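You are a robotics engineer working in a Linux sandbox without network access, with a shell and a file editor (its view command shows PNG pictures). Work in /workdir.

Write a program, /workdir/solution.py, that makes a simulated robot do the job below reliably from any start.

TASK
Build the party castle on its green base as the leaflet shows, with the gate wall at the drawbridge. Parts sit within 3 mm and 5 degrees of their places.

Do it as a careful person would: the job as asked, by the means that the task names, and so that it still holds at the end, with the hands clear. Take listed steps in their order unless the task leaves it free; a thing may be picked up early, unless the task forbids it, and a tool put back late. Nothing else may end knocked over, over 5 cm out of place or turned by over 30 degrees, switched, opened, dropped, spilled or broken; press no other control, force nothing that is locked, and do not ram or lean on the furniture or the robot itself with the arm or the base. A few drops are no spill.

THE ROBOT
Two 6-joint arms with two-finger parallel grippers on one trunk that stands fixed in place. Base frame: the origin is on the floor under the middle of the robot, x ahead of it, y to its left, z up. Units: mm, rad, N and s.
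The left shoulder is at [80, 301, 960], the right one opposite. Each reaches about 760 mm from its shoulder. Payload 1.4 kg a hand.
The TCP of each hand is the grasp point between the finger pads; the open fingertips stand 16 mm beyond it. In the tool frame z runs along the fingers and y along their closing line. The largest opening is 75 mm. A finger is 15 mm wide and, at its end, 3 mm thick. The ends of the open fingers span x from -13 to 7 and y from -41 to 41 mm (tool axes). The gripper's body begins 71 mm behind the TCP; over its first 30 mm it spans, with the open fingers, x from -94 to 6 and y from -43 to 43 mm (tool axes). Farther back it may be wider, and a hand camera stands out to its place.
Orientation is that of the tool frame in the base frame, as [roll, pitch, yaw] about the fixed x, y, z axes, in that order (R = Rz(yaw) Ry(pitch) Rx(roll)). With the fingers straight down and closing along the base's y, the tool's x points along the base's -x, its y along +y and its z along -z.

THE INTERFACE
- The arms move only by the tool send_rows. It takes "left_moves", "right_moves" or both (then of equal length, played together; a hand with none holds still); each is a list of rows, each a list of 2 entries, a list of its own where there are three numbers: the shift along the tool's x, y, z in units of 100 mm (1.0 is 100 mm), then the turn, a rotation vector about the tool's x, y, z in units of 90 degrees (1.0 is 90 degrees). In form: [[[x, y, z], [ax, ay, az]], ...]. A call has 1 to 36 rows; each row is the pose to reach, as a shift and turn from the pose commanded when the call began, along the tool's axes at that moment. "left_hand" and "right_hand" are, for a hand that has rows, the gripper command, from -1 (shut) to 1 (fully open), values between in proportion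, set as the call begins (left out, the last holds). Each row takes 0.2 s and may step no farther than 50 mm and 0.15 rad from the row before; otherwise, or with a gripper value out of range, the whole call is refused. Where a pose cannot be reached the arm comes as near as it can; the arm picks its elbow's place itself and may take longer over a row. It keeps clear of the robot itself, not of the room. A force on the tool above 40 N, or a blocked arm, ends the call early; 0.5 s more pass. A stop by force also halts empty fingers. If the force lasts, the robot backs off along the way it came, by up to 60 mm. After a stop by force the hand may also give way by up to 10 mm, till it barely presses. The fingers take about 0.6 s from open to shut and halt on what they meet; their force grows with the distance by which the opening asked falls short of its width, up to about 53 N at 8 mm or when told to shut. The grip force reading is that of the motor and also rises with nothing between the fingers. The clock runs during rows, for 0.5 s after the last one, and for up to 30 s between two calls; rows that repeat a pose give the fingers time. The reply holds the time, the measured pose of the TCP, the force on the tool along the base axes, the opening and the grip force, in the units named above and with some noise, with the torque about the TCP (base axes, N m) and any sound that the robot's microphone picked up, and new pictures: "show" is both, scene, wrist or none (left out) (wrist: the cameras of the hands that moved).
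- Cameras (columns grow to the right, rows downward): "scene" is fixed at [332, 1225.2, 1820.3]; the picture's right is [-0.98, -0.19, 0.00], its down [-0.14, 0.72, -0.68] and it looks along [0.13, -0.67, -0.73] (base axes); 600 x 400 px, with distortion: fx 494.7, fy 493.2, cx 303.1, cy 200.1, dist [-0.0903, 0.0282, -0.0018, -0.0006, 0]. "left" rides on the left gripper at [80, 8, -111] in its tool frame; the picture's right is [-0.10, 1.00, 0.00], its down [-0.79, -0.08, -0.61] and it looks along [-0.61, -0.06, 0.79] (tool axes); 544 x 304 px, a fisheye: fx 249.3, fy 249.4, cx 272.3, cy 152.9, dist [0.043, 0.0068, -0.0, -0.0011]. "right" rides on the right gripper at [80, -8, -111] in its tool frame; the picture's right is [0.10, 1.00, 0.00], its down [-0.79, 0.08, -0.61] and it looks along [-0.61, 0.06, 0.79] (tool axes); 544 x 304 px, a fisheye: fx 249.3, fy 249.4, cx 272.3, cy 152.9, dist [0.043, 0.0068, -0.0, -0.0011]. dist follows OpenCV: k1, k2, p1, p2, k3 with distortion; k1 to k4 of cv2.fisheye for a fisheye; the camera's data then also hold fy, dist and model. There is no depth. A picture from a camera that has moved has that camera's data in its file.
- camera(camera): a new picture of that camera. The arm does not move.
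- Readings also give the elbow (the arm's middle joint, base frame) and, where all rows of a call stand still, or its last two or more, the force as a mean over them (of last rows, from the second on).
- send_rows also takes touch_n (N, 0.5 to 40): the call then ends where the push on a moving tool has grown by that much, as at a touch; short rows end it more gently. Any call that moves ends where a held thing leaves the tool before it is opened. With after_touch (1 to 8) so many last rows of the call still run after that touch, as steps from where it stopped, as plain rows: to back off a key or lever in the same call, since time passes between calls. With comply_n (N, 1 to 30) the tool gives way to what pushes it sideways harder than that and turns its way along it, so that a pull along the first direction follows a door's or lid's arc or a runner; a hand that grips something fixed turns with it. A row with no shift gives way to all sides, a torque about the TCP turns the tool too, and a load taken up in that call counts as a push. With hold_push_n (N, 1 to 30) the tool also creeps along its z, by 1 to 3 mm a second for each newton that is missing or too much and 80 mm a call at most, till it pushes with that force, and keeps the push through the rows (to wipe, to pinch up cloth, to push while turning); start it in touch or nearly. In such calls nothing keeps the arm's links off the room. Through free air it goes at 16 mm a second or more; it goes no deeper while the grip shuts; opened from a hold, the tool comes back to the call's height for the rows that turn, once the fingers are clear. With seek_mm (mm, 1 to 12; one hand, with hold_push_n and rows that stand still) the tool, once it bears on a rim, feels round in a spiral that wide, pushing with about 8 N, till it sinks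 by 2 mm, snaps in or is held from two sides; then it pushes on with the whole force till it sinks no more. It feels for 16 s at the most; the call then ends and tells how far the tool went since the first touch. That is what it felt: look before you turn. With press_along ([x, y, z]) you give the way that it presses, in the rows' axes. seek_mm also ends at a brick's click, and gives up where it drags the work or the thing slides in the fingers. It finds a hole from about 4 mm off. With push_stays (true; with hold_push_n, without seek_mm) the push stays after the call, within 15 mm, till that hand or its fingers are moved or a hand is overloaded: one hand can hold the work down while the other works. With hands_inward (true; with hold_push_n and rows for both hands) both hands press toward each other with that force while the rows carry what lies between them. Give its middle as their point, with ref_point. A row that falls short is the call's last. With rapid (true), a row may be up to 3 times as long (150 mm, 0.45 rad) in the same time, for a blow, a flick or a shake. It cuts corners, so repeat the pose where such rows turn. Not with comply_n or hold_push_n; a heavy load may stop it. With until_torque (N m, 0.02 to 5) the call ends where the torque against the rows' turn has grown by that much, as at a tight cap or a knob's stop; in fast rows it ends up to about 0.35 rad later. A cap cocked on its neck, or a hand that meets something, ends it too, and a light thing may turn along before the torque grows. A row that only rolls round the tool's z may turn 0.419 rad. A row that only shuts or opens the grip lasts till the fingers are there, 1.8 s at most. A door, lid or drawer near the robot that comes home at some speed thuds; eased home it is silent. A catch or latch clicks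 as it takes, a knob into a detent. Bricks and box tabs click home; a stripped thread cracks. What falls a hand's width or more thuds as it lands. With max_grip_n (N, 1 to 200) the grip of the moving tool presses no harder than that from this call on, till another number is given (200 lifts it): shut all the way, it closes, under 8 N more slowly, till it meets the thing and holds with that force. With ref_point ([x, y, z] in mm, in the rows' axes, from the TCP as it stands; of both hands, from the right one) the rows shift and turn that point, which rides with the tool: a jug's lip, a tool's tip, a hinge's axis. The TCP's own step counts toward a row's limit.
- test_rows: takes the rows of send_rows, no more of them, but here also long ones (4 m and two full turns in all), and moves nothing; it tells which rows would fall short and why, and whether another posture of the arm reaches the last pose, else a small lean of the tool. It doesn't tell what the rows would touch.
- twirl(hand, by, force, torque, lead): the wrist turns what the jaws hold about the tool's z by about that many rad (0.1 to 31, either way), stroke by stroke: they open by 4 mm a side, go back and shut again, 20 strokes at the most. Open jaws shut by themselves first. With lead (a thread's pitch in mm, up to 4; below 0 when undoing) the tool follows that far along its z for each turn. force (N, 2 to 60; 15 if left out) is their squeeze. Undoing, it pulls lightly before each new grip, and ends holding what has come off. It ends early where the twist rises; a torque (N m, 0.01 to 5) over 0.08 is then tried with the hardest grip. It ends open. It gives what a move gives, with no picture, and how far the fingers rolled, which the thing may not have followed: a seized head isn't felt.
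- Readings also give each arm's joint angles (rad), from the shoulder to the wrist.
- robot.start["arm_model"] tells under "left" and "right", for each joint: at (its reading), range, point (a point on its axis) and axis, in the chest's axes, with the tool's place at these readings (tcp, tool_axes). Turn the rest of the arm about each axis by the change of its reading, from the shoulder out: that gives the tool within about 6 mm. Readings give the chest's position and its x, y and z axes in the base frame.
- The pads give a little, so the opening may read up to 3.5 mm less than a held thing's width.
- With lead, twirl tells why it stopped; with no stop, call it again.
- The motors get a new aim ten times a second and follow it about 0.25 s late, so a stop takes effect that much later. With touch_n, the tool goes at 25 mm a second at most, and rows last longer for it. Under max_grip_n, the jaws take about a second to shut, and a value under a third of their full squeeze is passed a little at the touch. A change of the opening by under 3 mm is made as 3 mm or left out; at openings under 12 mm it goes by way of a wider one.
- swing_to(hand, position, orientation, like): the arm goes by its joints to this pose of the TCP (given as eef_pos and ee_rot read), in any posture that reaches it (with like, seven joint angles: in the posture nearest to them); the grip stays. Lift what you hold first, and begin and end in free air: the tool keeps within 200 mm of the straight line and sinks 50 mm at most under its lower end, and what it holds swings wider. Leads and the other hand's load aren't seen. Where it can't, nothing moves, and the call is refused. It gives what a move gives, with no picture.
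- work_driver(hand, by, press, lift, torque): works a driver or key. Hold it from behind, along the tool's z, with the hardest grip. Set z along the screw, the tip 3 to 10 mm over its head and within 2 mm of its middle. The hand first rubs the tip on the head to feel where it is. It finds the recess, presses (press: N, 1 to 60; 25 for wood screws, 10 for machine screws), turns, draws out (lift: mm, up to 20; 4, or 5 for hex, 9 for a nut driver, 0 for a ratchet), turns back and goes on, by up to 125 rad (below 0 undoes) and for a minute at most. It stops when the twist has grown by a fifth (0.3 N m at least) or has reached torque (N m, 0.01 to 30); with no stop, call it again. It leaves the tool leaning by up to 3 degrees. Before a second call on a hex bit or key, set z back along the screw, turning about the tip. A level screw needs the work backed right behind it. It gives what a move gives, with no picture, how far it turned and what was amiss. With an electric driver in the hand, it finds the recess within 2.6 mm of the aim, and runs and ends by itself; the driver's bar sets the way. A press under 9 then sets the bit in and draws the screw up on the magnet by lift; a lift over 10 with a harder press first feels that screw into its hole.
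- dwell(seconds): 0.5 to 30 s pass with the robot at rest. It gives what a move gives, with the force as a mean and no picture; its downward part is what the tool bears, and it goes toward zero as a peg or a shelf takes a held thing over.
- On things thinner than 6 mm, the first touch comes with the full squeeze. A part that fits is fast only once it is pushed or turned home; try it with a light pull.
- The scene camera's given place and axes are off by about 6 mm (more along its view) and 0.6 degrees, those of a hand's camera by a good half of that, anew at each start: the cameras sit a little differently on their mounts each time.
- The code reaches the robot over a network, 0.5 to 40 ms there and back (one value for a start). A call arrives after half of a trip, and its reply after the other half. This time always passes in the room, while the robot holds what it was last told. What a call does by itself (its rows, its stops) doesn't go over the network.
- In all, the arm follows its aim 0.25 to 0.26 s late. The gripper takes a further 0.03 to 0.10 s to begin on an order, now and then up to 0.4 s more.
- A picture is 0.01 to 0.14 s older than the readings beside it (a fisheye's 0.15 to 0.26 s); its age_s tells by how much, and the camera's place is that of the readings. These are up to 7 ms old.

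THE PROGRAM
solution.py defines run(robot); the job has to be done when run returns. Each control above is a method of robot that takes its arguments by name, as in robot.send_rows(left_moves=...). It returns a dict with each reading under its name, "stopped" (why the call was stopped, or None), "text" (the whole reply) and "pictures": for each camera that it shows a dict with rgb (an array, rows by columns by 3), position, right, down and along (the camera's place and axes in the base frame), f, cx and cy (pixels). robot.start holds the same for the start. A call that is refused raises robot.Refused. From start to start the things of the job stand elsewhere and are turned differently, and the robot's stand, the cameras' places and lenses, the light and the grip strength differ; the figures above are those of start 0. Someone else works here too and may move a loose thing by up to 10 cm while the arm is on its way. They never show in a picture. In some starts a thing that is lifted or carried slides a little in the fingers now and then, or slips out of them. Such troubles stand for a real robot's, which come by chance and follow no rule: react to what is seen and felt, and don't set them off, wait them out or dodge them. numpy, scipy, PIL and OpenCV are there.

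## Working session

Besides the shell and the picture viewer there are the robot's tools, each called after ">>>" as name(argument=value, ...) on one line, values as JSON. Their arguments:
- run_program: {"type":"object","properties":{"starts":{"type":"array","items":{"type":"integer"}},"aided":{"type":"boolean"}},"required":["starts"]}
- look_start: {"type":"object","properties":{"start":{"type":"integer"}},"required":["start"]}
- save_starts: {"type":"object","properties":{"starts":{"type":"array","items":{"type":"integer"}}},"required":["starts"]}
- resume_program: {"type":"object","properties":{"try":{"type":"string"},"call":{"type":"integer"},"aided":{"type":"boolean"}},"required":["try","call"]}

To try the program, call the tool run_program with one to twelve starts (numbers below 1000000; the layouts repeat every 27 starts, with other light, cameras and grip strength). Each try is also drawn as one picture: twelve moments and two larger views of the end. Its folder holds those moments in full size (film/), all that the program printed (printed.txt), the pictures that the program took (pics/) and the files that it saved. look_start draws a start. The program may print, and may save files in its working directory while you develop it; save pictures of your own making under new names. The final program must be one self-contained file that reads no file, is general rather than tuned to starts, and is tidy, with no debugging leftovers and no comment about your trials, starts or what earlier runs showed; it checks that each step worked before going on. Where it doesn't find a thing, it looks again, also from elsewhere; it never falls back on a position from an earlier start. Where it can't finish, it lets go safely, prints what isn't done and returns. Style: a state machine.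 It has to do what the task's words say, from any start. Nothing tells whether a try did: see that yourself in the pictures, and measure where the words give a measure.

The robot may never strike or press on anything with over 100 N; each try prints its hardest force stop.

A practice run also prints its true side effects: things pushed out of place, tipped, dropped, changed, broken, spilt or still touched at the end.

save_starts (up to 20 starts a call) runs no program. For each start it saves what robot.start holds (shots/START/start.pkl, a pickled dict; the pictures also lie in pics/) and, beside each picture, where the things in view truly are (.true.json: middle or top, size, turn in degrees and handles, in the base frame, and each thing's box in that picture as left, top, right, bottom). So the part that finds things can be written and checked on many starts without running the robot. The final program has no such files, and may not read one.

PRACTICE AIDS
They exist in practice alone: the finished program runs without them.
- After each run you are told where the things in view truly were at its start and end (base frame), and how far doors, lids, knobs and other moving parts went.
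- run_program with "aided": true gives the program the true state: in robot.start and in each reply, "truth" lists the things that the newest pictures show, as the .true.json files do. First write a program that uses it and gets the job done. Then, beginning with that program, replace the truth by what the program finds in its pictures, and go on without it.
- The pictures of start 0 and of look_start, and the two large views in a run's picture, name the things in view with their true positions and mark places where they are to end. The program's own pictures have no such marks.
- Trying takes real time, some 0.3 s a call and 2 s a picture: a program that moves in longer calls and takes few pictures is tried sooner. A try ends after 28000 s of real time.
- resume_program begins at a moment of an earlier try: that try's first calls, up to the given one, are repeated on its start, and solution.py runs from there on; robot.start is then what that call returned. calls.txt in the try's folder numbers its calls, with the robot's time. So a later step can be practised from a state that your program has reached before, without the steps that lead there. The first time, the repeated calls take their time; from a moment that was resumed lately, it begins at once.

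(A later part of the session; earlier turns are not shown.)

```bash
cd /workdir && cat src/z_builder.py
```

```text
# ---------------------------------------------------------------- the job, state by state

MOST_STEPS, MOST_TROUBLES = 500, 40
MOST_TWIST, MOST_TURNS = 2.4 * DEG, 9  # how far a pennant may point off its way, and how often it is turned back
MOST_POSTS = 3  # how many places the watching camera tries before it makes do with a poor view


class Builder(Workshop):
    """The state machine: each state does one step, checks it, and returns the next state.

    prepare > take_stock > choose > approach > grasp > carry > post_observer > line_up > push_home > check_place > choose ...
    A part that can't be put in as it can be taken goes by way of set_down. Doubt about the castle leads to inspect, and any
    trouble to recover. In the end each flag goes through check_flag, and through reach_flag > turn_flag till it points its way.
    """

    def __init__(self, robot):
        super().__init__(robot)
        self.refused = robot.Refused
        self.troubles = 0
        self.failures = collections.Counter()  # how often each thing that was tried has gone wrong
        self.calibrated = False
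        self.searching = True  # whether parts have to be looked for
        self.doubtful = False  # whether the castle has to be looked over
        self.clues = []  # where parts were last seen that are no longer there
        self.unchecked = []  # the slots whose flags have not yet been seen to point their way
        self.views, self.posts = [], []
        self.slot = self.part = self.take = self.rest = self.origin = self.change = self.excess = None

    @property
    def arm(self):
        return self.take.arm

    @property
    def twist(self):
        """How far the flag in hand points off the way that the leaflet shows."""
        return yaw_of(self.part.stance)

    def run(self, state):
        for _ in range(MOST_STEPS):
            try:
                state = state()
            except (Trouble, self.refused) as trouble:
                print(f"{state.__name__}: {trouble}")
                self.troubles += 1
                state = self.recover
            if state is None or self.troubles >= MOST_TROUBLES:
                break
        self.finish()

    # ---- getting to know the table

    def prepare(self):
        for arm in self.arms:
            arm.synchronise()
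            arm.grip(FULL_OPENING, 1)
        for arm in self.arms:
            self.park(arm)
        pose = self.find_base()
        if pose is None:
            raise Trouble("the base is not to be seen")
        self.base = Thing("base", pose)
        self.views = self.calibrate()
        if not self.views:
            raise Trouble("the pictures of the base don't agree")
        self.calibrated = True
        return self.take_stock

    def take_stock(self):
        """Looks for the parts that are missing: near where they were last seen, then all over the table."""
        self.fences.append(LOW)
        rounds = [[spot + offset[:2] for spot in self.clues for offset in ring]
                  for ring in ([(0, 0), (40, 40)], circle(110, 0, 5))] * bool(self.clues)
        for spots in rounds + [SURVEY, np.add(SURVEY, (45, -50))]:
            self.views += self.survey(spots)
            self.recognise(self.views)
            if not self.missing():
                break
        edge = min(body.corners[:, 1].min() for body in self.things() + self.fixtures) - 25
        front = min(body.corners[:, 0].min() for body in [self.base, *self.fixtures]) - 80
        self.fences = [Body(np.eye(4), Shape([box((560, 1500), (-1500, edge), (600, 1500))])), Body(frame(X * (front - 250)), ASIDE.shape)]
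        if not any(fixture.kind == "leaflet" for fixture in self.fixtures):
            self.fences.append(Body(frame(X * 120), FAR.shape))
        self.views, self.clues, self.searching = [], [], False
        return self.choose

    def forget(self, things):
        """Notes that things are not where they were thought to be."""
        parts = [part for part in self.parts if part in things]
        self.parts = [part for part in self.parts if part not in parts]
        self.placed = {slot: part for slot, part in self.placed.items() if part not in parts}
        self.views, self.clues = [], self.clues + [part.centre[:2] for part in parts]
        self.searching |= bool(parts)
        self.doubtful |= self.base in things
        return self.choose

    def inspect(self):
        """Looks the castle over from several sides; what is not in its place has to be found and put in again."""
        for arm in self.arms:
            self.park(arm)
        views = [view for arm in self.free_arms() for view in self.base_views(arm, 4 // len(self.free_arms()))]
        absent = self.check_castle(views)
        if self.base in absent:
            pose = self.find_base()
            if pose is None:
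                raise Trouble("the base is not to be seen")
            change = pose @ inverse(self.base.pose)
            for thing in [self.base, *self.placed.values()]:
                thing.pose = change @ thing.pose
            return self.inspect
        self.forget(absent)
        self.doubtful, self.unchecked = False, list(FLAGS)
        return self.choose

    # ---- planning

    def open_slots(self):
        """The empty slots of the first step of the leaflet that has any."""
        return next(filter(None, ([slot for slot in step if slot not in self.placed] for step in STEPS)), [])

    def choose(self):
        """Picks the next slot, the part for it and the way to take that."""
        if self.doubtful:
            return self.inspect
        if self.take and self.arm.load:
            return self.carry if self.rest is None else self.set_down
        if self.searching:
            return self.take_stock
        slots = self.open_slots()
        if not slots:
            return self.check_flag if self.unchecked else None
        picks = {part: self.ways_to_take(part) for part in self.loose() if any(slot.kind == part.kind for slot in slots)}
        now, later = {}, {}
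        for slot in slots:
            others = [Thing(other.kind, self.base.pose @ other.pose) for other in slots if other is not slot]
            now[slot], later[slot] = (put_options(self.arms, self.obstacles() + more, slot.kind, slot_ways(self.base, slot))
                                      for more in ([], others))
        pairs = [(slot, part) for slot in slots for part in picks if part.kind == slot.kind and not self.blocked(slot, part)]
        for self.slot, self.part in ranked_jobs(*({(slot, part): rough_cost(picks[part], puts[slot]) for slot, part in pairs}
                                                  for puts in (now, later))):
            plan = (*cheapest(picks[self.part], now[self.slot]), None)
            if plan[0] > HANDLING[self.part.kind].regrasp + 4:
                plan = min(plan, self.staging(picks[self.part], now[self.slot]), key=lambda each: each[0])
            cost, self.take, self.rest = plan
            if np.isfinite(cost):
                return self.approach
        if picks and self.failures[tuple(slots)] < 2:
            self.failures[tuple(slots)] += 1
            return self.forget(picks)
        return None

    def ways_to_take(self, part):
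        options = pick_options(self.arms, self.obstacles(part), part, self.lift_for(part))
        for key, take in options.details.items():
            options.costs[key] += 6 * self.failures[part, take.arm, id(take.grasp)]
        return options

    def lift_for(self, part):
        """How far a part has to rise to be free: more if it is stuck in the castle."""
        inside = (abs(apply(inverse(self.base.pose), part.centre)[:2]) < 100).all()
        return max(LIFT, BASE_TOP + TOWER_TOP + HOVER - part.pose[2, 3]) if inside and part.kind in ("wall", "gate") else LIFT

    def staging(self, pick, put):
        """The best plan by way of up to three set-downs: its cost, the first take and the first pose to set the part down in."""
        best, poses, stages, regrasp = (np.inf, None, None), [], [], pick.handling.regrasp
        if np.isfinite(pick.costs.min() + put.costs.min()):
            for more in filter(None, itertools.islice(self.free_rests(self.part), 20)):
                poses += more
                stages += [put_options(self.arms, self.obstacles(self.part), self.part.kind, [Way(pose, [LIFT], 0.0)]) for pose in more]
                costs = np.array([(stage.costs + pick.handling.costs).ravel() for stage in stages])
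                hops = np.array([regrasp + (own + costs).min(1) for own in costs])
                onward = np.array([cheapest(stage, put)[0] for stage in stages])
                for _ in range(2):
                    onward = np.minimum(onward, (hops + onward).min(1))
                firsts = [cheapest(pick, stage) for stage in stages]
                best = min(((first + regrasp + rest, take, pose) for (first, take), rest, pose in zip(firsts, onward, poses)),
                           key=lambda plan: plan[0])
                if best[0] < 2 * regrasp:
                    break
        return best

    # ---- taking a part

    def approach(self):
        """Looks at the part and its neighbours from above, before the hand goes down among them."""
        arm, part = self.arm, self.part
        part.pose = self.take.pose
        self.park(arm.other)
        near = arm.calibration.backward(backed_off(part.pose @ self.take.tool, BACK_OFF))
        self.views = self.look_from(arm, self.vantages(arm, np.add(circle(65, 0, 8), part.centre), (210, 330),
                                                       lambda postures, eyes: stride(postures, near) - eyes[:, 2], [LOW]))
        absent = self.gone(self.views[0]) if self.views else []
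        if absent:
            return self.forget(absent)
        arm.grip(self.take.opening, 3)
        return self.grasp

    def grasp(self):
        """Brings the fingers round the part, looking on the way, shuts them and lifts it."""
        arm, part, take = self.arm, self.part, self.take
        self.failures[part, arm, id(take.grasp)] += 1
        level = abs(part.pose[2, :3]).max() > 0.9999 and part.kind != "flag"
        belief = Belief(part, spread([5, 5, 2], [0.7 if level else 4] * 2 + [0.1 if "roof" in part.kind else 4]))
        if self.views:
            self.confirm(part, self.views, belief)
        self.move(arm, arm.calibration.backward(backed_off(part.pose @ take.tool, BACK_OFF)))
        for distance, pace in ((20, 16), (0, 9)):
            self.views.append(arm.look())
            if self.confirm(part, self.views, belief, (10, 5, 2.5, 1.5)) is False:
                return self.forget([part])
            arm.line(backed_off(part.pose @ take.tool, distance), pace)
        self.confirm(part, self.views + [arm.look()], belief, (6, 3, 1.5))
        if norm(difference(arm.tool, part.pose @ take.tool)[:3]) > 2.0:
            arm.trim(part.pose @ take.tool)
        self.views = []
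        force = HANDLING[part.kind].force
        gently = take.skew > 0 and part.kind in ("wall", "gate")
        arm.grip(0, 7, max_grip_n=3 if gently else force)
        if not gently and not self.holding():
            arm.grip(0, 5)
            if not self.holding():
                raise Trouble(f"the fingers stop at {arm.opening:.1f} mm on the {part.kind}")
        arm.load, arm.release, self.origin = part, min(take.opening, take.grasp.width + 18), arm.tool
        arm.hold = arm.first_hold = squared(inverse(arm.tool) @ part.pose, take.grasp)
        arm.line(shifted(arm.tool, Z * take.lift), 12)
        arm.grip(0, 3, max_grip_n=force)
        self.check_hold()
        self.failures[part, arm, id(take.grasp)] -= 1
        return self.choose

    def holding(self):
        return -3.6 < self.arm.opening - self.take.grasp.width < 2.5

    def check_hold(self):
        """Makes sure that the part is in the fingers; a tower shows the hand's own camera how it sits there."""
        arm, part = self.arm, self.part
        if not self.holding():
            raise Trouble(f"the {part.kind} is not held as it should be")
        if part.kind == "tower":
            self.find_slide(arm, [arm.look()])
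            arm.hold = inverse(arm.tool) @ part.pose

    # ---- putting it down to take it anew

    def set_down(self):
        """Puts the held part down as planned, or else on any free spot, or else back where it was taken."""
        arm, part = self.arm, self.part
        self.park(arm.other)
        planned = [] if self.rest is None else [[self.rest]]
        ways = (best_way(arm, self.obstacles(), [Way(pose, [LIFT], 0.0) for pose in poses])
                for poses in itertools.chain(planned, self.free_rests(part)) if poses)
        way = next(filter(None, ways), None)
        if way is None:
            self.failures[part, arm, id(self.take.grasp)] += 1
            arm.hold, way = arm.first_hold, Way(self.origin @ arm.first_hold, [LIFT], 0.0)
        self.move(arm, arm.calibration.backward(shifted(way.pose, Z * LIFT) @ inverse(arm.hold)))
        if way.pose is not None: self.check_hold()
        arm.line(shifted(way.pose, -Z * 5) @ inverse(arm.hold), 9)
        self.let_go()
        part.pose = way.pose
        if self.confirm(part, [arm.look()], Belief(part, spread(4, 3))) is False:
            return self.forget([part])
        self.straighten(part)
        return self.choose

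    def let_go(self):
        arm = self.arm
        arm.load = None
        arm.grip(arm.release, 4)
        arm.line(backed_off(arm.tool, BACK_OFF), 14)

    # ---- putting it in its place

    def carry(self):
        """Brings the part over its slot, high enough to be clear even if it has slid down in the fingers."""
        arm, part = self.arm, self.part
        self.park(arm.other)
        slots = [slot for slot in self.open_slots() if slot.kind == part.kind and not self.blocked(slot, part)]
        for self.slot in sorted(slots, key=lambda slot, planned=self.slot: slot is not planned):
            way = best_way(arm, self.obstacles(), slot_ways(self.base, self.slot))
            if way:
                self.change, self.posts = inverse(self.base.pose @ self.slot.pose) @ way.pose, []
                postures = arm.calibration.backward(np.array([shifted(self.entry(), Z * (HOVER + more)) for more in (20, 10, 0)])
                                                    @ inverse(arm.hold))
                free = (arm.calibration.leeway(postures) > 0) & (self.space(arm).clearance(np.nan_to_num(postures)) > SNUG)
                self.move(arm, postures[free.argmax() if free.any() else -1])
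                return self.post_observer
        return self.set_down

    def post_observer(self):
        """Brings the other arm's camera to where it sees the part and its slot from the side."""
        arm, part, slot = self.arm, self.part, self.slot
        goal = self.seat(slot) @ self.change
        tools = np.array([shifted(goal, Z * rise) for rise in (0, slot.depth / 2, slot.depth + 2 * HOVER)]) @ inverse(arm.hold)
        postures = arm.calibration.backward(np.array([*tools, backed_off(tools[0], BACK_OFF)]))
        swept = [body for posture in postures[~np.isnan(postures).any(1)] for body in arm.bodies(posture, arm.release)]
        mouth, hand = self.entry()[:3, 3], arm.bodies()
        facing = unit((arm.camera(arm.joints).pose[:3, 3] - mouth) * [1, 1, 0])
        marks = [self.placed[support] for support in slot.supports] or [self.base]

        def awkwardness(_, eyes):
            ways = unit(eyes - mouth)
            tried = sum(np.maximum(0, 300 - 600 * norm(ways - unit(post - mouth))) for post in self.posts)
            return norm(eyes - mouth) + 200 * abs(ways @ facing) + 300 * abs(ways[..., 2] - 0.55) + tried

        def clarity(posture):
            camera = arm.other.camera(posture)
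            counts = [(norm(apply(body.pose, Sighting(camera, body, self.things() + hand + [part]).points) - mouth) < 95).sum()
                      for body in [part, *marks]]
            return 1 / np.mean(1 / (np.array(counts) + 1.0)) / (100 + awkwardness(posture, camera.pose[:3, 3])) ** 2

        arm.other.grip(0, 1, max_grip_n=10)
        found = self.vantages(arm.other, np.add(circle(50, 0, 8), mouth), (170, 400), awkwardness, swept + [Body(goal, part.shape)])
        self.look_from(arm.other, sorted(itertools.islice(found, 40), key=clarity, reverse=True))
        self.posts.append(arm.other.camera(arm.other.joints).pose[:3, 3])
        return self.line_up

    def entry(self):
        """The held part's pose as it is about to enter its slot."""
        goal = self.seat(self.slot) @ self.change
        return goal @ frame(Z * (self.slot.depth - self.change[2, 3]) / self.change[2, 2])

    def measure(self, free=True):
        """Finds how the held part stands to the castle, with both cameras; tells whether the watching one shows it well.
        While the part is `free` of its slot, it is looked for wherever it may have slid to."""
        arm, part, mount = self.arm, self.part, self.arm.calibration.mount
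        if not self.holding():
            raise Trouble(f"the {part.kind} has slipped out")
        views = [arm.look(), arm.other.look()]
        part.pose = arm.tool @ arm.hold
        absent = self.check_castle(views, part)
        self.doubtful |= bool(absent)
        if self.base in absent or any(self.placed[support] in absent for support in self.slot.supports):
            raise Trouble("the castle is not as it was")
        part.pose = expected = views[0].pose @ inverse(mount) @ arm.hold
        if free:
            self.find_slide(arm, views)
        hold = squared(mount @ inverse(views[0].pose) @ part.pose, self.take.grasp)
        part.pose = views[0].pose @ inverse(mount) @ hold
        doubt = turned_weight(FLAG_HOLD_DOUBT, part.pose) if part.kind == "flag" else turned_weight(HOLD_DOUBT, arm.tool)
        belief = Belief(part, doubt, inverse(mount) @ hold, views[0])
        sightings = self.fit_castle(views, part, belief)
        count, share = agreement([sighting for sighting in sightings if sighting.view is views[1]], part)
        if shown(sightings, [part]):
            arm.hold = mount @ inverse(views[0].pose) @ part.pose
        else:
            part.pose = expected
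        return count >= 15 and share > 0.55 or len(self.posts) >= MOST_POSTS

    def line_up(self):
        """Corrects the hand till a dip of the shoulder would take the part into its slot, and makes that dip."""
        arm, part, handling = self.arm, self.part, HANDLING[self.part.kind]
        chosen, strains = None, []
        if not self.measure():
            return self.post_observer
        for attempt in range(22):
            if chosen is None:
                joints = arm.calibration.backward(nudge(self.entry(), difference(arm.tool @ arm.hold, part.pose)) @ inverse(arm.hold))
                if not arm.calibration.leeway(joints) > -0.1:
                    break
                arm.shake_to(joints + SHOULDER * HOVER / arm.slopes()[2, 1])
                strains.append(arm.aim - arm.read)
            if not self.measure():
                return self.post_observer
            entry = self.entry()
            angle, pose = arm.dipped(entry[2, 3])
            miss = handling.weights * difference(pose, entry)
            if max(abs(miss[:3] @ entry[:3, :2]).max() + abs(miss[5]), *abs(miss[3:5])) < handling.play * (1 + attempt / 30):
                arm.dip(angle - 4 / arm.slopes()[2, 1])
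                self.measure()
                miss = difference(part.pose, self.entry())
                if miss[2] < -1.8 and norm(miss[:2]) < 3.5 and norm(miss[3:5]) < 6 * DEG:
                    return self.push_home
                chosen = None
                continue
            chosen, step = finest_step(handling.weights[:, None] * arm.slopes(), miss, handling.play)
            if chosen is not None:
                arm.shake(arm.read + step + np.nansum(strains, 0) / (0.5 + np.isfinite(strains).sum(0)), chosen)
                strains.append(np.where(chosen, arm.aim - arm.read, np.nan))
        raise Trouble(f"the {self.slot.name} doesn't go in")

    def push_home(self):
        arm, part, slot = self.arm, self.part, self.slot
        for beyond, near in ((3, 1.5), (3, 2.5), (6, min(slot.depth / 2, 15))):
            goal = self.seat(slot) @ self.change @ frame(-Z * beyond)
            arm.line(nudge(arm.tool, difference(goal @ inverse(arm.hold), part.pose @ inverse(arm.hold))), 10)
            self.measure(free=False)
            if part.pose[2, 3] < (self.seat(slot) @ self.change)[2, 3] + near:
                self.let_go()
                return self.check_place
        raise Trouble(f"the {slot.name} sticks")

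    def check_place(self):
        """Looks at the part with the hand drawn back; it counts as placed only if it is seen to be home."""
        arm, part, slot = self.arm, self.part, self.slot
        views = [arm.look(), arm.other.look()]
        seat = self.seat(slot)
        part.pose = nearest_like(seat @ standing(0, 0, 0, yaw_of(self.change)), part.kind, seat)
        part.stance = slot.pose
        self.doubtful |= bool(self.check_castle(views, part))
        if slot in FLAGS:
            self.find_twist(slot, part, views)
        sightings = [each for each in self.fit_castle(views, part, Belief(part, spread(2, 3))) if each.body is part]
        if shown(sightings, [part]) is False:
            self.doubtful = True
            return self.forget([part])
        middle = Z * np.mean([*(point[2] for each in sightings for point in each.points[each.found]), part.shape.centre[2]])
        miss = apply(part.pose, middle) - apply(self.seat(slot), middle)
        if miss[2] > 2.3 or norm(miss[:2]) > 4 or lean_of(part.pose) > (12 if slot in FLAGS else 7) * DEG:
            raise Trouble(f"the {slot.name} is not home")
        self.placed[slot] = part
        self.doubtful |= not self.open_slots()
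        return self.choose

    # ---- turning a flag

    def check_flag(self):
        """Measures which way the next flag points, with the nearer arm's camera, and with the other's too if that is unclear."""
        self.slot, views = self.unchecked[0], []
        flag = self.part = self.placed[self.slot]
        for arm in sorted(self.arms, key=lambda arm: norm(flag.centre - hub(arm.sign))):
            views += self.flag_views(arm, flag)
            if self.look_at_flag(views) > 0.7 and len(views) > 1:
                break
        if abs(self.twist) > MOST_TWIST and self.failures[self.slot] < MOST_TURNS:
            return self.reach_flag
        self.unchecked.remove(self.slot)
        return self.choose

    def look_at_flag(self, views):
        """Finds how the flag stands; returns the share of its edges that the pictures show there."""
        self.doubtful |= bool(self.check_castle(views, self.part))
        if self.doubtful:
            raise Trouble("the castle is not as it was")
        return self.find_twist(self.slot, self.part, views)

    def reach_flag(self):
        """Brings the open fingers round the pennant of a flag that points the wrong way."""
        self.failures[self.slot] += 1
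        flag, self.excess = self.part, self.twist
        take = way_to_turn(self.arms, self.obstacles(flag), flag, self.excess)
        if take is None:
            raise Trouble(f"the {self.slot.name} is out of reach")
        self.take, arm, tool = take, take.arm, take.pose @ take.tool
        self.park(arm.other)
        arm.release = FULL_OPENING
        arm.grip(FULL_OPENING, 3)
        self.move(arm, arm.calibration.backward(backed_off(tool, BACK_OFF)))
        arm.line(nudge(tool, difference(arm.tool, self.watch_flag())), 10)
        return self.turn_flag

    def watch_flag(self):
        """Finds how the flag stands; returns the tool's pose as the castle shows it."""
        views = [self.arm.look()]
        self.look_at_flag(views)
        return views[0].pose @ inverse(self.arm.calibration.mount)

    def turn_flag(self):
        """Closes one finger against the pennant, a little farther each time, till that points the right way."""
        arm, flag, side, lag = self.arm, self.part, np.sign(self.excess), -2.0
        tool = self.watch_flag()
        aim = self.twist - self.excess  # how the right way looks from here
        for share in (0.6, 0.8, 0.9, 1, 1, 1, 1):
            goal = flag.pose @ turn(Z, share * (aim - self.twist))
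            width = touching(tool, goal, side) - lag
            if side * (self.twist - aim) < MOST_TWIST / 2 or abs(aim) > 12 * DEG or not width > 12:
                break
            for opening in (width + 5, width, FULL_OPENING):
                arm.grip(opening, 4, max_grip_n=3)
            flag.pose, flag.stance = goal, inverse(self.base.pose) @ goal
            tool = self.watch_flag()
            lag = touching(tool, flag.pose, side) - width
        self.let_go()
        return self.choose

    # ---- when things go wrong, and the end

    def recover(self):
        """Gets the hands clear, and goes on from what they hold."""
        if not self.calibrated:
            return self.prepare
        if self.take is None:
            return self.choose
        arm, part = self.arm, self.part
        if arm.load:
            arm.grip(0, 4)
            if not self.holding():
                self.let_go()
                self.doubtful = bool(self.placed)
                return self.forget([part])
            self.try_move(arm.other, arm.other.parked)
            self.rise(arm)
            self.failures[part] += 1
            if self.failures[part] % 3 == 0 and HANDLING[part.kind].regrasp < 20:
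                self.failures[part, arm, id(self.take.grasp)] += 1
                return self.set_down
        elif part.distance(arm.tool[None, :3, 3])[0] < 25:
            arm.release = self.take.opening
            self.let_go()
        return self.choose

    def finish(self):
        """Puts down what is still held, takes the hands away and reports."""
        steps = [self.set_down] * bool(self.take and self.arm.load) + [functools.partial(self.park, arm) for arm in self.arms]
        for step in steps:
            try:
                step()
            except (Trouble, self.refused) as trouble:
                print(f"finish: {trouble}")
        undone = [slot.name for step in STEPS for slot in step
                  if slot not in self.placed or abs(yaw_of(inverse(slot.pose) @ self.placed[slot].stance)) > 5 * DEG]
        print("Not done: " + ", ".join(undone) if undone else "The castle is built.")


def run(robot):
    builder = Builder(robot)
    builder.run(builder.prepare)
```

```bash
cd /workdir && cat src/y_workshop.py
```

```text
# ---------------------------------------------------------------- the robot at its table

KIT = collections.Counter(slot.kind for step in STEPS for slot in step)
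LOW = Body(np.eye(4), Shape([box((170, 1500), (-1500, 1500), (600, 852))]))  # where things not yet seen may stand
FAR = Body(np.eye(4), Shape([box((560, 1500), (-1500, 1500), (600, 1500))]))
ASIDE = Body(np.eye(4), Shape([box((-500, 250), (690, 1500), (600, 1090))]))  # where a chair may stand before the table
SURVEY = [(260, 300), (260, 560), (440, 600), (450, 330), (640, 590), (650, 360), (560, 470), (330, 440),
          (270, -180), (280, -400), (460, -420), (460, -200), (650, -350), (620, -160), (370, -300)]
CAMERA_DOUBT = spread(3, 0.7)
HOLD_DOUBT, SLIDE_DOUBT = spread([1.5, 0.3, 1.5], [0.6, 2.5, 0.6]), spread([3, 0.5, 3], [1.2, 5, 1.2])
FLAG_HOLD_DOUBT = spread([1.5, 0.8, 1.5], [1.0, 2.5, 2.0])  # a flag can turn on its pole between the pads
IN_PLACE = spread([0.5, 0.5, 0.3], [0.6, 0.6, 1.5])
FLAG_LEAN = frame(Z * FLAG_DEPTH / 2) @ turn(Y, 3.4 * DEG) @ frame(-Z * FLAG_DEPTH / 2)  # its pennant tips it in its hole


def turned_weight(weight, pose):
    """A weight matrix given along a pose's axes, along the outer axes."""
    axes = np.kron(np.eye(2), pose[:3, :3])
    return axes @ weight @ axes.T


class Workshop:
    """Both arms, what is known of the things round them, and the moves and looks that every step is made of."""

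    def __init__(self, robot):
        self.arms = [Arm(robot, side) for side in SIDES]
        self.arms[0].other, self.arms[1].other = self.arms[::-1]
        self.chance = np.random.default_rng(0)
        self.base = None
        self.parts = []
        self.placed = {}  # the part in each slot that is filled
        self.fixtures = []
        self.fences = [LOW, FAR, ASIDE]

    # ---- what is where

    def things(self):
        held = [arm.load for arm in self.arms]
        return [thing for thing in [self.base, *self.parts] if thing and thing not in held]

    def free_arms(self):
        return [arm for arm in self.arms if not arm.load]

    def loose(self):
        return [part for part in self.things()[1:] if part not in self.placed.values()]

    def missing(self):
        return KIT - collections.Counter(part.kind for part in self.parts)

    def obstacles(self, without=None):
        lowered = [Body(shifted(fixture.pose, -Z * TOUCH), fixture.shape) for fixture in self.fixtures]
        return [TABLE_TOP, *self.fences, *lowered, *(thing for thing in self.things() if thing is not without)]

    def ground(self, points, margin=0.0):
        """The height of the table, board or base under each point; with a margin, points near an edge count as beyond it."""
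        heights = np.full(len(points), TABLE)
        for body in [self.base, *(fixture for fixture in self.fixtures if fixture.kind in HOLDERS)]:
            half = body.shape.solids[0].corners.max(0)[:2]
            inside = (abs(apply(inverse(body.pose), points)[:, :2]) < half - margin).all(1)
            heights[inside] = BASE_TOP if body is self.base else TABLE + BOARD_HEIGHT
        return heights

    def straighten(self, part):
        """Takes the small errors out of a loose part's pose that show in how it rests."""
        axes = part.pose[:3, :3]
        nearest = axes[:, abs(axes[2]).argmax()] * np.sign(axes[2, abs(axes[2]).argmax()])
        if nearest[2] > math.cos(5 * DEG):
            part.pose = nudge(part.pose, np.concatenate([np.zeros(3), cross(nearest, Z)]))
        corners = part.corners
        part.pose = shifted(part.pose, Z * np.clip((self.ground(corners, 5) - corners[:, 2]).max(), 0, 6))

    def seat(self, slot):
        """Where a part has to go, as the parts that are to hold it stand."""
        pose = self.base.pose @ slot.pose
        if not slot.supports:
            return pose
        mouth, spots, moved = pose[:3, 3] + Z * slot.depth, [], []
        for support in slot.supports:
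            due = self.base.pose @ support.pose
            spots.append(mouth + 0.73 * (due[:3, 3] - mouth) * [1, 1, 0])
            moved.append(apply(self.placed[support].pose @ inverse(due), spots[-1]))
        twist = cross(unit(spots[-1] - spots[0]), unit(moved[-1] - moved[0])) * Z
        return nudge(pose, np.concatenate([np.mean(moved, 0) - np.mean(spots, 0), twist]))

    def blocked(self, slot, part):
        """Whether another loose part is in a part's way into a slot."""
        skin = apply(self.seat(slot), part_balls(part.shape)[..., :3].reshape(-1, 3))
        return any(other.distance(skin + Z * rise).min() < 0 for other in self.loose() if other is not part for rise in (0, slot.depth))

    def free_rests(self, part):
        """Poses in which a part could be set down on flat, free spots, the roomiest spot first."""
        grid = np.array(list(itertools.product(np.arange(200.0, 640, 15), np.arange(-480.0, 640, 15), [TABLE])))
        outline = ConvexHull(np.vstack([body.corners for body in self.fixtures + self.things()])[:, :2]).equations
        grid = grid[(grid[:, :2] @ outline[:, :2].T + outline[:, 2]).max(1) < -40]
        grid[:, 2] = self.ground(grid)
        flat = np.all([self.ground(grid + offset) == grid[:, 2] for offset in circle(42, 0, 12)], 0)
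        grid = grid[flat & (grid[:, 2] < BASE_TOP)]
        room = np.min([body.distance(grid + Z * 16) for body in self.things() + self.fences if body is not part]
                      + [np.where(height > 12, np.inf, height) for height in (body.distance(grid + Z * 16) + 6 for body in self.fixtures)], 0)
        merit = np.minimum(room, 110) - 0.25 * np.min([abs(norm((grid - hub(sign))[:, :2]) - 390) for sign in SIDES.values()], 0)
        merit[room < 48] = -np.inf
        while len(grid) and np.isfinite(merit.max()):
            spot = grid[merit.argmax()]
            merit[norm(grid - spot) < 60] = -np.inf
            rests = [resting(part.kind, lean) for lean, _ in HANDLING[part.kind].rests]
            poses = [standing(*spot, yaw * DEG) @ shifted(rest, -apply(rest, part.shape.centre) * [1, 1, 0])
                     for rest, (_, yaw) in zip(rests, HANDLING[part.kind].rests)]
            skin = part_balls(part.shape)[..., :3].reshape(-1, 3)
            yield [pose for pose in poses if min(body.distance(apply(pose, skin) + Z * 10).min()
                                                 for body in self.obstacles(part)) > 9]

    # ---- moving

    def space(self, arm, more=()):
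        """Everything that an arm has to keep clear of as things stand."""
        other = arm.other.bodies() + ([arm.other.load] if arm.other.load else [])
        return Space(arm, [*self.obstacles(), *other, *more], arm.opening, arm.load and Body(arm.hold, arm.load.shape))

    def try_move(self, arm, posture):
        """Takes an arm to a posture, if there is a free way."""
        if arm.adrift:
            arm.synchronise()
        found = route(self.space(arm), arm.joints, posture, self.chance)
        if found:
            arm.follow(found[0], np.clip(10 + found[1], 14, 44))
            arm.adrift |= (abs(arm.aim - arm.read) > 3 * DRAG).any()
        return bool(found)

    def move(self, arm, posture):
        if not self.try_move(arm, posture):
            raise Trouble(f"no free way for the {arm.side} arm")

    def rise(self, arm):
        """Lifts a hand straight up, as far as it needs to come free with what it holds."""
        tools = np.array([shifted(arm.tool, Z * height) for height in range(0, 130, 8)])
        postures = arm.calibration.backward(tools)
        count = max(1, np.cumprod(arm.calibration.leeway(postures) > -0.05).sum())
        best = self.space(arm).clearance(np.nan_to_num(postures[:count]), 9.0).argmax()
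        if best:
            arm.line(tools[best], 12)

    def park(self, arm):
        if stride(arm.parked, arm.joints) > 30:
            self.move(arm, arm.parked)
            arm.synchronise()

    # ---- looking

    def vantages(self, arm, points, distances, cost, more=()):
        """Free postures that have the points in the picture, in the order of cost(postures, eyes)."""
        postures, eyes = lookouts(arm, np.mean(points, 0), *distances, self.chance)
        space, order, room = self.space(arm, more), np.argsort(cost(postures, eyes)), ROOMY + 20 * bool(more)
        for first in range(0, len(order), 40):
            batch = postures[order[first:first + 40]]
            for posture in batch[space.clearance(batch, room) >= room]:
                if arm.camera(posture).unhidden(points, () if more else arm.other.bodies()).mean() > 0.85:
                    yield posture

    def look_from(self, arm, postures):
        """A picture from the first of some postures that the arm can get to, in a list; or an empty list."""
        for posture in itertools.islice(postures, 3):
            if self.try_move(arm, posture):
                return [arm.look()]
        return []

    def look_down(self, arm, spot, radius, distances):
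        """A picture of a spot from as steeply above as the arm conveniently can."""
        return self.look_from(arm, self.vantages(arm, np.add(circle(radius, 0, 8), spot), distances, lambda postures, eyes: (
            0.25 * stride(postures, arm.joints) + 400 * np.arccos(unit(eyes - spot)[:, 2]))))

    def find_base(self):
        for (x, y), arm in itertools.product([(440, 55), (520, 150), (360, -50), (400, 200), (520, -80)], self.free_arms()):
            views = self.look_down(arm, (x, y, BASE_TOP), 150, (400, 470))
            pose = spot_base(views[0]) if views else None
            self.park(arm)
            if pose is not None:
                return pose
        return None

    def base_views(self, arm, count):
        """Pictures of the base and what stands on it, from postures as unlike one another as can be."""
        taken, views = [arm.joints], []
        top = max(thing.corners[:, 2].max() for thing in [self.base, *self.placed.values()]) - BASE_TOP
        rim = apply(self.base.pose, circle(90, 0.3 * top, 8) + circle(90, top, 8))
        for _ in range(count):
            views += self.look_from(arm, self.vantages(arm, rim, np.add((170, 380), top / 2), lambda postures, eyes: (
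                0.2 * stride(postures, taken[-1]) - np.min([stride(postures, earlier) for earlier in taken], 0))))
            taken.append(arm.joints)
        self.park(arm)
        return views

    def flag_views(self, arm, flag):
        """Pictures slantwise onto either face of a flag's pennant, which show best where that points."""
        middle, views = apply(flag.pose, (14, 0, FLAG_HEIGHT - 14)), []

        def awkwardness(side, postures, eyes):
            ahead, aside, up = (unit(eyes - middle) @ flag.pose[:3, :3]).T
            return 0.1 * stride(postures, arm.joints) + 600 * abs(aside - side / 2) + 200 * np.maximum(0, -ahead) - 100 * up

        self.park(arm.other)
        for side in (-1, 1):
            views += self.look_from(arm, self.vantages(arm, np.add(circle(45, 0, 8), middle), (170, 270),
                                                       functools.partial(awkwardness, side)))
        return views

    def calibrate(self):
        """Finds where each camera sits from its view of the fingers, and each arm's errors from views of the base.
        Returns the pictures, if enough of them agree."""
        views = []
        for arm in self.arms:
            own = self.base_views(arm, 12)
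            first, fingers = own[0], Body(np.eye(4), hand_shape(round(arm.opening)))
            screens = first.screens
            for view in own:
                view.pose, view.screens, view.gripper = arm.given_mount, [], Body(frame((0, 0, -1000)), fingers.shape)
            fit(own[:8], [fingers], [Belief(first, spread(3, 0.35))]
                + [Belief(view, spread(0.001, 0.001), np.eye(4), first) for view in own[1:8]], reaches=(12, 8, 4, 2, 1.5))
            arm.calibration.mount = first.pose
            for view in own:
                view.screens, view.gripper = screens, arm.gripper()
            views += own
        for reaches in ((25, 15, 8, 4, 2, 1.5), (12, 8, 4, 2, 1.5), (8, 4, 2, 1.5)):
            fixes = []
            for view in views:
                view.pose = view.arm.calibration.camera(view.read, view.strain)
                sightings, covariances = fit([view], [self.base], [Belief(view, spread(15, 4))], reaches=reaches)
                count, share = agreement(sightings, self.base)
                if count > 150 and share > 0.7:
                    fixes.append(base_fix(view.arm.calibration, view, self.base, covariances[view]))
            if not fixes:
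                return []
            misses = calibrate([arm.calibration for arm in self.arms], fixes, self.base)
        for view in views:
            view.pose = view.arm.calibration.camera(view.read, view.strain)
        agreed = [sum(miss < 8 for fix, miss in zip(fixes, misses) if fix.calibration is arm.calibration) for arm in self.arms]
        return views if min(agreed) >= 7 else []

    def survey(self, spots):
        """Pictures of spots on the table, each by the arm on its side."""
        views = []
        for arm in self.arms:
            own = [(x, y, TABLE + 40) for x, y in spots if (y - 40) * arm.sign > 0]
            if own:
                self.park(arm.other)
                arm.grip(0, 1, max_grip_n=10)
            for spot in own:
                views += self.look_down(arm, spot, 80, (270, 400))
        return views

    def recognise(self, views):
        """Adds the parts and fixtures that are not yet known and that the pictures show."""
        for kind in ("leaflet", "gate", "rack", "wall", "rack", "blue roof", "purple roof", "tower", "flag", "stand", "flag"):
            known = self.things() + self.fixtures
            if kind in FIXTURES and not any(fixture.kind == kind for fixture in self.fixtures):
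                self.fixtures += search(kind, 1, views, known)
            elif self.missing()[kind]:
                self.parts += search(kind, self.missing()[kind], views, known)
        for part in self.loose():
            self.straighten(part)

    def confirm(self, thing, views, belief, reaches=(16, 10, 5, 2.5, 1.5)):
        """Fits a thing to pictures, as the last of them has it. It keeps its pose if it is not there, or (None) if
        they can't tell."""
        before, earlier = thing.pose, [copy.copy(view) for view in views[:-1]]
        beliefs = [belief] + [Belief(view, spread(1.5, 0.3)) for view in earlier]
        sightings = fit(earlier + views[-1:], [thing], beliefs, self.things() + self.fixtures, reaches)[0]
        verdict = shown(sightings[-1:], [thing])
        if not verdict:
            thing.pose = before
        return verdict

    def best_fit(self, part, starts, views, weight, enough):
        """Puts a part where it fits the pictures best: where it is thought to be, or else near one of some other poses.
        Returns the share of its edges that are found there; the search ends where that is `enough`."""
        fits, expected = [], part.pose
        for part.pose in [expected, *starts]:
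            sightings = fit(views, [part], [Belief(part, weight)], self.things(), (8, 4, 2, 1.5))[0]
            count, total = sum(each.agreeing() for each in sightings), sum(len(each.points) for each in sightings)
            surprise = 10 * bool(fits) + min(20, norm(difference(part.pose, expected)[3:]) / DEG)
            fits.append((1.8 * count - 0.8 * total - surprise, part.pose, count / max(1, total)))
            if agreement(sightings[-1:], part)[1] > enough:
                break
        _, part.pose, share = max(fits, key=lambda entry: entry[0])
        return share

    def find_slide(self, arm, views):
        """Looks for the held part wherever it may have slid to since it was taken."""
        tool = arm.load.pose @ inverse(arm.hold)
        closing, pads = tool[:3, 1], tool @ frame(Z * 6)
        starts = [shifted(pads @ turn(Y, angle * DEG) @ frame(-Z * 6) @ arm.first_hold, distance * (closing * closing[2] - Z))
                  for angle in (0, -10, 10, -20, 20) for distance in (0, 7, -7, 14, 21, 28)]
        self.best_fit(arm.load, starts, views, turned_weight(SLIDE_DOUBT, tool), 0.72)

    def find_twist(self, slot, flag, views):
        """Looks for a flag in its roof whichever way its pennant may point, and notes how it stands."""
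        seat = self.seat(slot)
        flag.pose, *starts = (standing(*seat[:3, 3], yaw_of(flag.pose) + angle * DEG) @ FLAG_LEAN
                              for angle in sorted(range(-180, 180, 12), key=abs))
        share = self.best_fit(flag, starts, views, spread(0.7, [1.5, 1.5, 6]), 0.85)
        flag.stance = inverse(self.base.pose) @ flag.pose
        return share

    def gone(self, view):
        """The loose things that a picture should show and doesn't."""
        absent = []
        for part in self.loose() + [self.base] * (not self.placed):
            pose = part.pose
            if norm(part.centre - view.pose[:3, 3]) < 420 and view.shows(part.corners).mean() > 0.6:
                if self.confirm(part, [view], Belief(part, spread(5, 4))) is False or norm(difference(part.pose, pose)[:3]) > 14:
                    absent.append(part)
                part.pose = pose
        return absent

    def castle_beliefs(self, views):
        """What is known of the cameras, the base and the parts on it before they are fitted to pictures."""
        base = self.base
        return ([Belief(view, CAMERA_DOUBT) for view in views] + [Belief(base, spread([2, 2, 0.05], [0.05, 0.05, 0.7]))]
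                + [Belief(part, IN_PLACE, part.stance, base) for part in self.placed.values()])

    def fit_castle(self, views, part=None, belief=None):
        """Fits the cameras and the castle to pictures, and then a part too if its belief is given; returns the sightings."""
        built, beliefs = [self.base, *self.placed.values()], self.castle_beliefs(views)
        others = [*self.things(), *self.fixtures, *([part] if part else [])]
        if belief:
            return fit(views, built + [part], beliefs + [belief], others, (6, 3, 2, 1.5))[0]
        return fit(views, built, beliefs, others, (16, 8, 4, 2))[0]

    def check_castle(self, views, part=None):
        """Fits the cameras and the castle to pictures; returns the pieces of it that they should show and don't."""
        sightings = self.fit_castle(views, part)
        unsure = [(slot, flag) for slot, flag in self.placed.items() if slot in FLAGS and shown(sightings, [flag]) is False]
        for slot, flag in unsure:
            self.find_twist(slot, flag, views)
        if unsure:
            sightings = self.fit_castle(views, part)
        return [body for body in [self.base, *self.placed.values()] if shown(sightings, [body]) is False]
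```

```bash
cd /workdir && cat dev/m_run.py dev/keep.py; cat dev/x2.py; cat dev/ed.py; cat dev/sm.sh dev/lg.sh
```

```text
def run(robot):
    opt=dict(l.split('=') for l in open('/workdir/dev/options.txt').read().split())
    resumed=robot.start.get('clock',0)>0.5
    rec=Recorder(robot); LOG=open('log.txt','w',buffering=1); FITS=[]; t0=time.process_time()
    def log(*a): print(f'{rec.calls:4d} {rec.clock:6.0f}',*a,file=LOG)
    G_['log']=log
    if resumed:
        b=take(opt['resume'],rec); rec.calls=b.call; state=getattr(b,b.state)
        for a in b.arms: a.note(robot.start)
        b.__dict__.setdefault('side',None)
        for s,p in b.placed.items():
            if getattr(p,'stance',None) is None: p.stance=inverse(b.base.pose)@p.pose if s in FLAGS+ROOFS else s.pose
    else: b=Builder(rec); state=b.prepare
    cur=['']
    NAME={'tower':'castle tower','wall':'castle wall','gate':'gate wall','flag':'castle flag','base':'castle base'}
    def things(t): return t['things'] if isinstance(t,dict) and 'things' in t else [x for v in t.values() for x in things(v)] if isinstance(t,dict) else t
    def true(p):
        if rec.truth is None: return ''
        T=[t for t in things(rec.truth) if t['name']==NAME.get(p.kind,'tower roof')]; c=p.centre
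        if not T: return 'true?'
        t=min(T,key=lambda t:norm(t['centre']-c)); per={'tower':90,'wall':180,'gate':180}.get(p.kind,360)
        return f"true {np.int32(np.round(t['centre']-c))} L{t['tilt']}"+('' if 'roof' in p.kind else f" Y{wrap(t['yaw']-yaw_of(p.pose)/DEG,per):.0f}")
    seen={}
    def watch(t):
        now={}
        for x in things(t): now.setdefault(x['name'],[]).append(np.array(x['centre']))
            for c in v:
                if k in seen and ('castle' in k or 'roof' in k or 'gate' in k) and min(norm(c-o) for o in seen[k])>4 and (b.part is None or norm(c-b.part.centre)>45) and (b.take is None or norm(c-b.arm.tool[:3,3])>75) and all(norm(c-q.centre)>9 for q in b.things()) and b.fixtures: log('   TRULY MOVED',k,c)
            seen.setdefault(k,[]).extend(c for c in v if all(norm(c-o)>1 for o in seen[k]))
    rec.watch=watch
    def patch(owner,name):
        def deco(g):
            f=owner[name] if isinstance(owner,dict) else getattr(owner,name)
            h=lambda *a,**k:g(f,*a,**k); h.__name__=name
            owner.__setitem__(name,h) if isinstance(owner,dict) else setattr(owner,name,h)
        return deco
    @patch(Arm,'look')
    def _(f,a):
        v=f(a); v.number=rec.calls; v.side=a.side; return v
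    last=[None]
    @patch(G_,'fit')
    def _(f,*a,**k):
        r=f(*a,**k); last[0]=r[0]; return r
    def record(tag):
        by={}
        for s in last[0] or []:
            if len(s.points):
                m=np.full(len(s.points),np.nan); m[s.found]=s.misses()[0]
                by.setdefault((s.view.number,s.view.side),[]).append(np.column_stack([s.view.project(apply(s.body.pose,s.points)),m]).astype(np.float32))
        for k,v in by.items(): FITS.append((tag,*k,np.vstack(v)))
    def agr(body): return '/'.join(f'{s.agreeing()}:{len(s.points)}' for s in last[0] if s.body is body)
    quiet=[0]
    @patch(Workshop,'gone')
    def _(f,w,v):
        quiet[0]=1; r=f(w,v); quiet[0]=0
        if r: log('   GONE',[(p.kind,np.int32(p.centre).tolist(),true(p)) for p in r])
        return r
    @patch(Workshop,'confirm')
    def _(f,w,th,views,*a,**k):
        p=th.pose; r=f(w,th,views,*a,**k)
        if views and (not quiet[0] or r is False):
            record(cur[0]); log('   confirm',th.kind,r,fmt(difference(th.pose,p)),agr(th),('tool-miss',fmt(difference(w.arm.tool,th.pose@w.take.tool))) if cur[0]=='grasp' and not w.arm.load else '',true(th))
        return r
    @patch(Workshop,'fit_castle')
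    def _(f,w,views,part=None,*a,**k):
        if not a:
            w.p0=[v.pose for v in views],w.base.pose; r=f(w,views,part); record(cur[0])
            for s,q in [(None,w.base),*w.placed.items()]:
                if shown(r,[q]) is False or cur[0]=='inspect': log('   ABSENT' if shown(r,[q]) is False else '   seen',s and s.name,agr(q),fmt(difference(q.pose,w.base.pose@s.pose)) if s else '',true(q))
            return r
        p,B=w.p0; r=f(w,views,part,*a,**k); record(cur[0])
        log('   castle base',agr(w.base),fmt(difference(w.base.pose,B))[[0,1,5]],'part',agr(part),'cam',*[norm(difference(v.pose,q)[:3]).round(1) for v,q in zip(views,p)],*(('off',fmt(difference(part.pose,w.seat(w.slot)))) if part and (cur[0]!='line_up' or part.pose[2,3]<w.entry()[2,3]+5) else ()),true(part))
        return r
    @patch(Workshop,'find_slide')
    def _(f,w,a,views):
        p=a.load.pose; f(w,a,views); d=difference(a.load.pose,p)
        if len(views)==1 or norm(d[:3])>3:
            last[0]=[Sighting(v,a.load,w.things()) for v in views]; [s.search(1.5) for s in last[0]]; record('slide')
            log('   SLID' if norm(d[:3])>5 else '   hold',fmt(d),agr(a.load),a.opening,true(a.load))
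    @patch(Builder,'watch_flag')
    def _(f,w):
        r=f(w); log('   flag twist %.1f'%(w.twist/DEG),'lean %.1f'%(lean_of(w.part.pose)/DEG),agr(w.part),'tool-miss',fmt(difference(r,w.take.pose@w.take.tool)),'touch %.1f'%touching(r,w.part.pose,w.side or 1),true(w.part)); return r
    @patch(Arm,'send')
    def _(f,a,aims,*x,**k):
        a0=a.aim
        try: return f(a,aims,*x,**k)
        except Trouble as e:
            if 'reach' in str(e): keep((a.sign,a0,np.array(aims),a.other.read,str(e)),f'reach_{rec.calls}.pkl')
            raise
    @patch(Arm,'dipped')
    def _(f,a,h):
        r=f(a,h); log('     miss',np.round(difference(r[1],b.entry())*[1,1,1,1/DEG,1/DEG,1/DEG],2)[[0,1,3,4,5]],'h %.1f'%(a.load.pose[2,3]-h),'hold',fmt(difference(a.hold,inverse(b.take.grasp.tool)))); return r
    for n in('shake_to','dip','trim','shake'):
        @patch(Arm,n)
        def _(f,a,*x,n=n):
            r=f(a,*x); log('    ',n,*((np.flatnonzero(x[1])+1,) if n=='shake' else ('F',a.force))); return r
    @patch(Arm,'grip')
    def _(f,a,o,*x,**k):
        r=f(a,o,*x,**k)
        if cur[0] in('grasp','push_home','set_down','turn_flag'): log('   grip',o,'->',a.opening,'F',a.force)
        return r
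    @patch(Workshop,'recognise')
    def _(f,w,views):
        n=len(w.parts); f(w,views); log('   found',*[f'{p.kind}{np.int32(p.centre)}L{lean_of(p.pose)/DEG:.0f}' for p in w.parts[n:]],[(x.kind,np.int32(x.pose[:2,3]).tolist()) for x in w.fixtures],'missing',dict(w.missing()))
        if w.missing() and 'views' in opt or opt.get('views')=='2': keep(w,f'views_{rec.calls}.pkl')
    class Stop(Exception): pass
    STATES=[n for n in vars(Builder) if n in 'prepare take_stock choose approach grasp set_down carry line_up push_home check_place recover finish post_observer inspect turn_flag reach_flag'.split()]
    for n in STATES:
        @patch(Builder,n)
        def _(f,w,n=n):
            cur[0]=n
            if n in('choose','recover'):
                w.call=rec.calls; w.state=n; w.sightings=None; v=w.views; w.views=[]; keep(w,f'ck_{rec.calls}.pkl'); w.views=v
                with open('fits.pkl','wb') as o: pickle.dump(FITS,o)
            if len(w.placed)>=int(opt.get('parts',99)) and n=='choose' or w.troubles>int(opt.get('troubles',99)): raise Stop
            log(n.upper()); t=time.process_time()
            try: r=f(w)
            except (Trouble,w.refused) as e: log('  TROUBLE',e); w.said=getattr(w,'said',[])+[f'{rec.calls} {n} {e}'[:90]]; raise
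            if n=='choose' and r==w.approach:
                k=w.take; T=k.pose@k.tool
                log('  ->',w.slot.name,np.int32(w.part.centre),k.arm.side,'pinch',k.grasp.pinch,'tilt %.0f'%(math.acos(-T[2,2])/DEG),'in part %.0f'%(math.acos(-k.grasp.tool[2,2])/DEG),'skew %.0f'%(k.skew/DEG),'open',k.opening,'rest',None if w.rest is None else (np.int32(w.rest[:3,3]),round(lean_of(w.rest)/DEG)),'cpu %.0f'%(time.process_time()-t))
            return r
    G_['print']=lambda *a,**k:(__import__('builtins').print(*a,**k) if k else log('PRINT',*a))
    try: experiment(b) if 'experiment' in G_ else b.run(getattr(b,state.__name__ if not resumed else b.state))
    except Stop: pass
    except Exception: log(traceback.format_exc()); b.said=getattr(b,'said',[])+[traceback.format_exc()[-200:]]
    with open('fits.pkl','wb') as o: pickle.dump(FITS,o)
    b.views=[]; b.sightings=None; keep(b,'end.pkl')
    log('END placed',len(b.placed),'troubles',b.troubles,'cpu',round(time.process_time()-t0))
    __import__('builtins').print(len(b.placed),'placed')


# dev only
import pickle, time, os, glob, io, sys, traceback
np.set_printoptions(precision=2, suppress=True, linewidth=220)
G_=globals()
def fmt(d): return np.round(d*[1,1,1,1/DEG,1/DEG,1/DEG],1)
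class Recorder:
    def __init__(s, robot, first=0):
        s.robot=robot; s.Refused=robot.Refused; s.start=robot.start; s.calls=first; s.pics={'left':0,'right':0}; s.clock=0; s.log=[]
    truth=None; watch=staticmethod(lambda t:0)
    def __getattr__(s,name):
        def call(**kw):
            s.calls+=1
            r=getattr(s.robot,name)(**kw); s.clock=r.get('clock',s.clock); s.last=r
            if r.get('truth') is not None and name=='camera': s.truth=r['truth']; s.watch(r['truth'])
            for h,p in r.get('pictures',{}).items(): s.pics[h]+=1; p['number']=s.calls
            return r
        return call
class Keeper(pickle.Pickler):
    def persistent_id(s,o):
        if isinstance(o,type) and G_.get(o.__name__) is o and o.__module__==Recorder.__module__: return ('class',o.__name__)
        if isinstance(o,Recorder): return ('robot',)
        if isinstance(o,Slot): return ('slot',o.name)
        if o is s.refused: return ('refused',)
        if isinstance(o,Shape):
            for k,v in SHAPES.items():
                if v is o: return ('shape',k)
            if hasattr(o,'made'): return ('made',)+o.made
        if isinstance(o,np.ndarray) and o.shape==(304,544,3):
            return ('image',str(o.dtype),cv2.imencode('.jpg',np.clip(o,0,255).astype(np.uint8),[1,97,cv2.IMWRITE_JPEG_SAMPLING_FACTOR,cv2.IMWRITE_JPEG_SAMPLING_FACTOR_444])[1].tobytes())
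class Taker(pickle.Unpickler):
    robot=None
    def persistent_load(s,p):
        if p[0]=='class': return G_[p[1]]
        if p[0]=='robot': return s.robot
        if p[0]=='slot': return [x for st in STEPS for x in st if x.name==p[1]][0]
        if p[0]=='refused': return getattr(s.robot,'Refused',KeyError)
        if p[0]=='shape': return SHAPES[p[1]]
        if p[0]=='made': return G_[p[1]](*p[2])
        if p[0]=='image': return cv2.imdecode(np.frombuffer(p[2],np.uint8),1).astype(p[1])
def _mark(name):
    f=G_[name]
    def g(*a): o=f(*a); o.made=(name,a); return o
    G_[name]=g
for _n in('hand_shape','wrist_shape','limb_shape'): _mark(_n)
def keep(o,path):
    with open(path,'wb') as f: k=Keeper(f); k.refused=getattr(o,'refused',k); k.dump(o)
def take(path,robot=None):
    with open(path,'rb') as f: t=Taker(f); t.robot=robot; return t.load()
def overlay(v,sightings=(),sc=2,lim=1.0,box=None):
    im=cv2.resize(np.clip(v.image,0,255).astype(np.uint8),None,fx=sc,fy=sc,interpolation=cv2.INTER_CUBIC); P=[]
    for s in sightings:
        if s.view is not v or not len(s.points): continue
        uv=(v.project(apply(s.body.pose,s.points))+.5)*sc-.5; m=np.full(len(uv),np.nan); m[s.found]=s.misses()[0]; P.append(uv)
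        for u,e in zip(uv,m):
            c=(255,0,0) if np.isnan(e) else (255,255,0) if abs(e)>lim else (0,255,255)
            x,y=int(round(u[0])),int(round(u[1])); im[max(y,0):max(y+1+(sc>2),0),max(x,0):max(x+1+(sc>2),0)]=c
    if box and P:
        c=(P[0].min(0)+P[0].max(0))/2; im=cv2.getRectSubPix(im,(box,box),(int(c[0]),int(c[1])))
    return im[::-1,::-1].copy()
def sheet(ims,cols,out='/workdir/viz/a.png',labels=None):
    H=max(i.shape[0] for i in ims);W=max(i.shape[1] for i in ims)
    ims=[cv2.copyMakeBorder(i,0,H-i.shape[0],0,W-i.shape[1],0) for i in ims]
    for k,i in enumerate(ims): cv2.putText(i,str(labels[k] if labels else k),(3,14),0,.5,(255,255,0),1)
    while len(ims)%cols: ims.append(np.zeros_like(ims[0]))
    cv2.imwrite(out,np.vstack([np.hstack(ims[i:i+cols]) for i in range(0,len(ims),cols)])[:,:,::-1])


def experiment(b):
    rec=b.arms[0].robot
    def tell(tag):
        a=b.arm; a.look(); a.other.look(); T=[t for t in (rec.truth['things'] if isinstance(rec.truth,dict) and 'things' in rec.truth else rec.truth) if t['name']=='castle flag']
        p=a.tool@inverse(b.take.grasp.tool); c=apply(p,b.part.shape.centre); t=min(T,key=lambda t:norm(t['centre']-c))
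        log(tag,'open',a.opening,'twist %.1f'%wrap(t['yaw']-yaw_of(p)/DEG,360),'tilt',t['tilt'],np.round(t['centre']-c))
    s=b.choose
    while s!=b.post_observer: s=s()
    b.post_observer(); tell('20')
    for f in (30,40,200,20):
        b.arm.grip(0,6,max_grip_n=f); tell(str(f))
    b.arm.line(shifted(b.arm.tool,Z*20),20); tell('moved')
# ed.py: helper for exact replacements
def sub(path,*pairs):
    p='/workdir/'+path; s=open(p).read()
    for a,b in zip(pairs[::2],pairs[1::2]):
        assert s.count(a)==1,(path,s.count(a),a[:70]); s=s.replace(a,b)
    open(p,'w').write(s)
def between(path,a,b,new):
    p='/workdir/'+path; s=open(p).read(); assert s.count(a)==1,(s.count(a),a); i=s.index(a); j=s.index(b,i+len(a)) if b else len(s)
    open(p,'w').write(s[:i]+new+s[j:])
#!/bin/sh
# sm.sh RUN : summary of the logs
for d in /workdir/runs/$1*; do echo "$(basename $d) $(tail -1 $d/log.txt) shakes $(grep -c ' shake' $d/log.txt) dips $(grep -c ' dip ' $d/log.txt)"; grep -E "TROUBLE|SLID|GONE|ABSENT|TRULY|Error|PRINT [NT][oh]" $d/log.txt | grep -v "castle is built" | sed 's/  */ /g' | cut -c1-${2:-150} | head -${3:-8}; done
#!/bin/sh
# lg.sh RUN from to
awk -v a=$2 -v b=$3 '$1>=a && $1<=b' /workdir/runs/$1/log.txt | sed -e "s/('tool-miss', array(/T/; s/('off', array(/off/; s/))//; s/,//g; s/  */ /g; s/\[ /[/g; s/ \]/]/g; s/^ //" | cut -d' ' -f1,3- | grep -v PRINT | cut -c1-${4:-170}
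```

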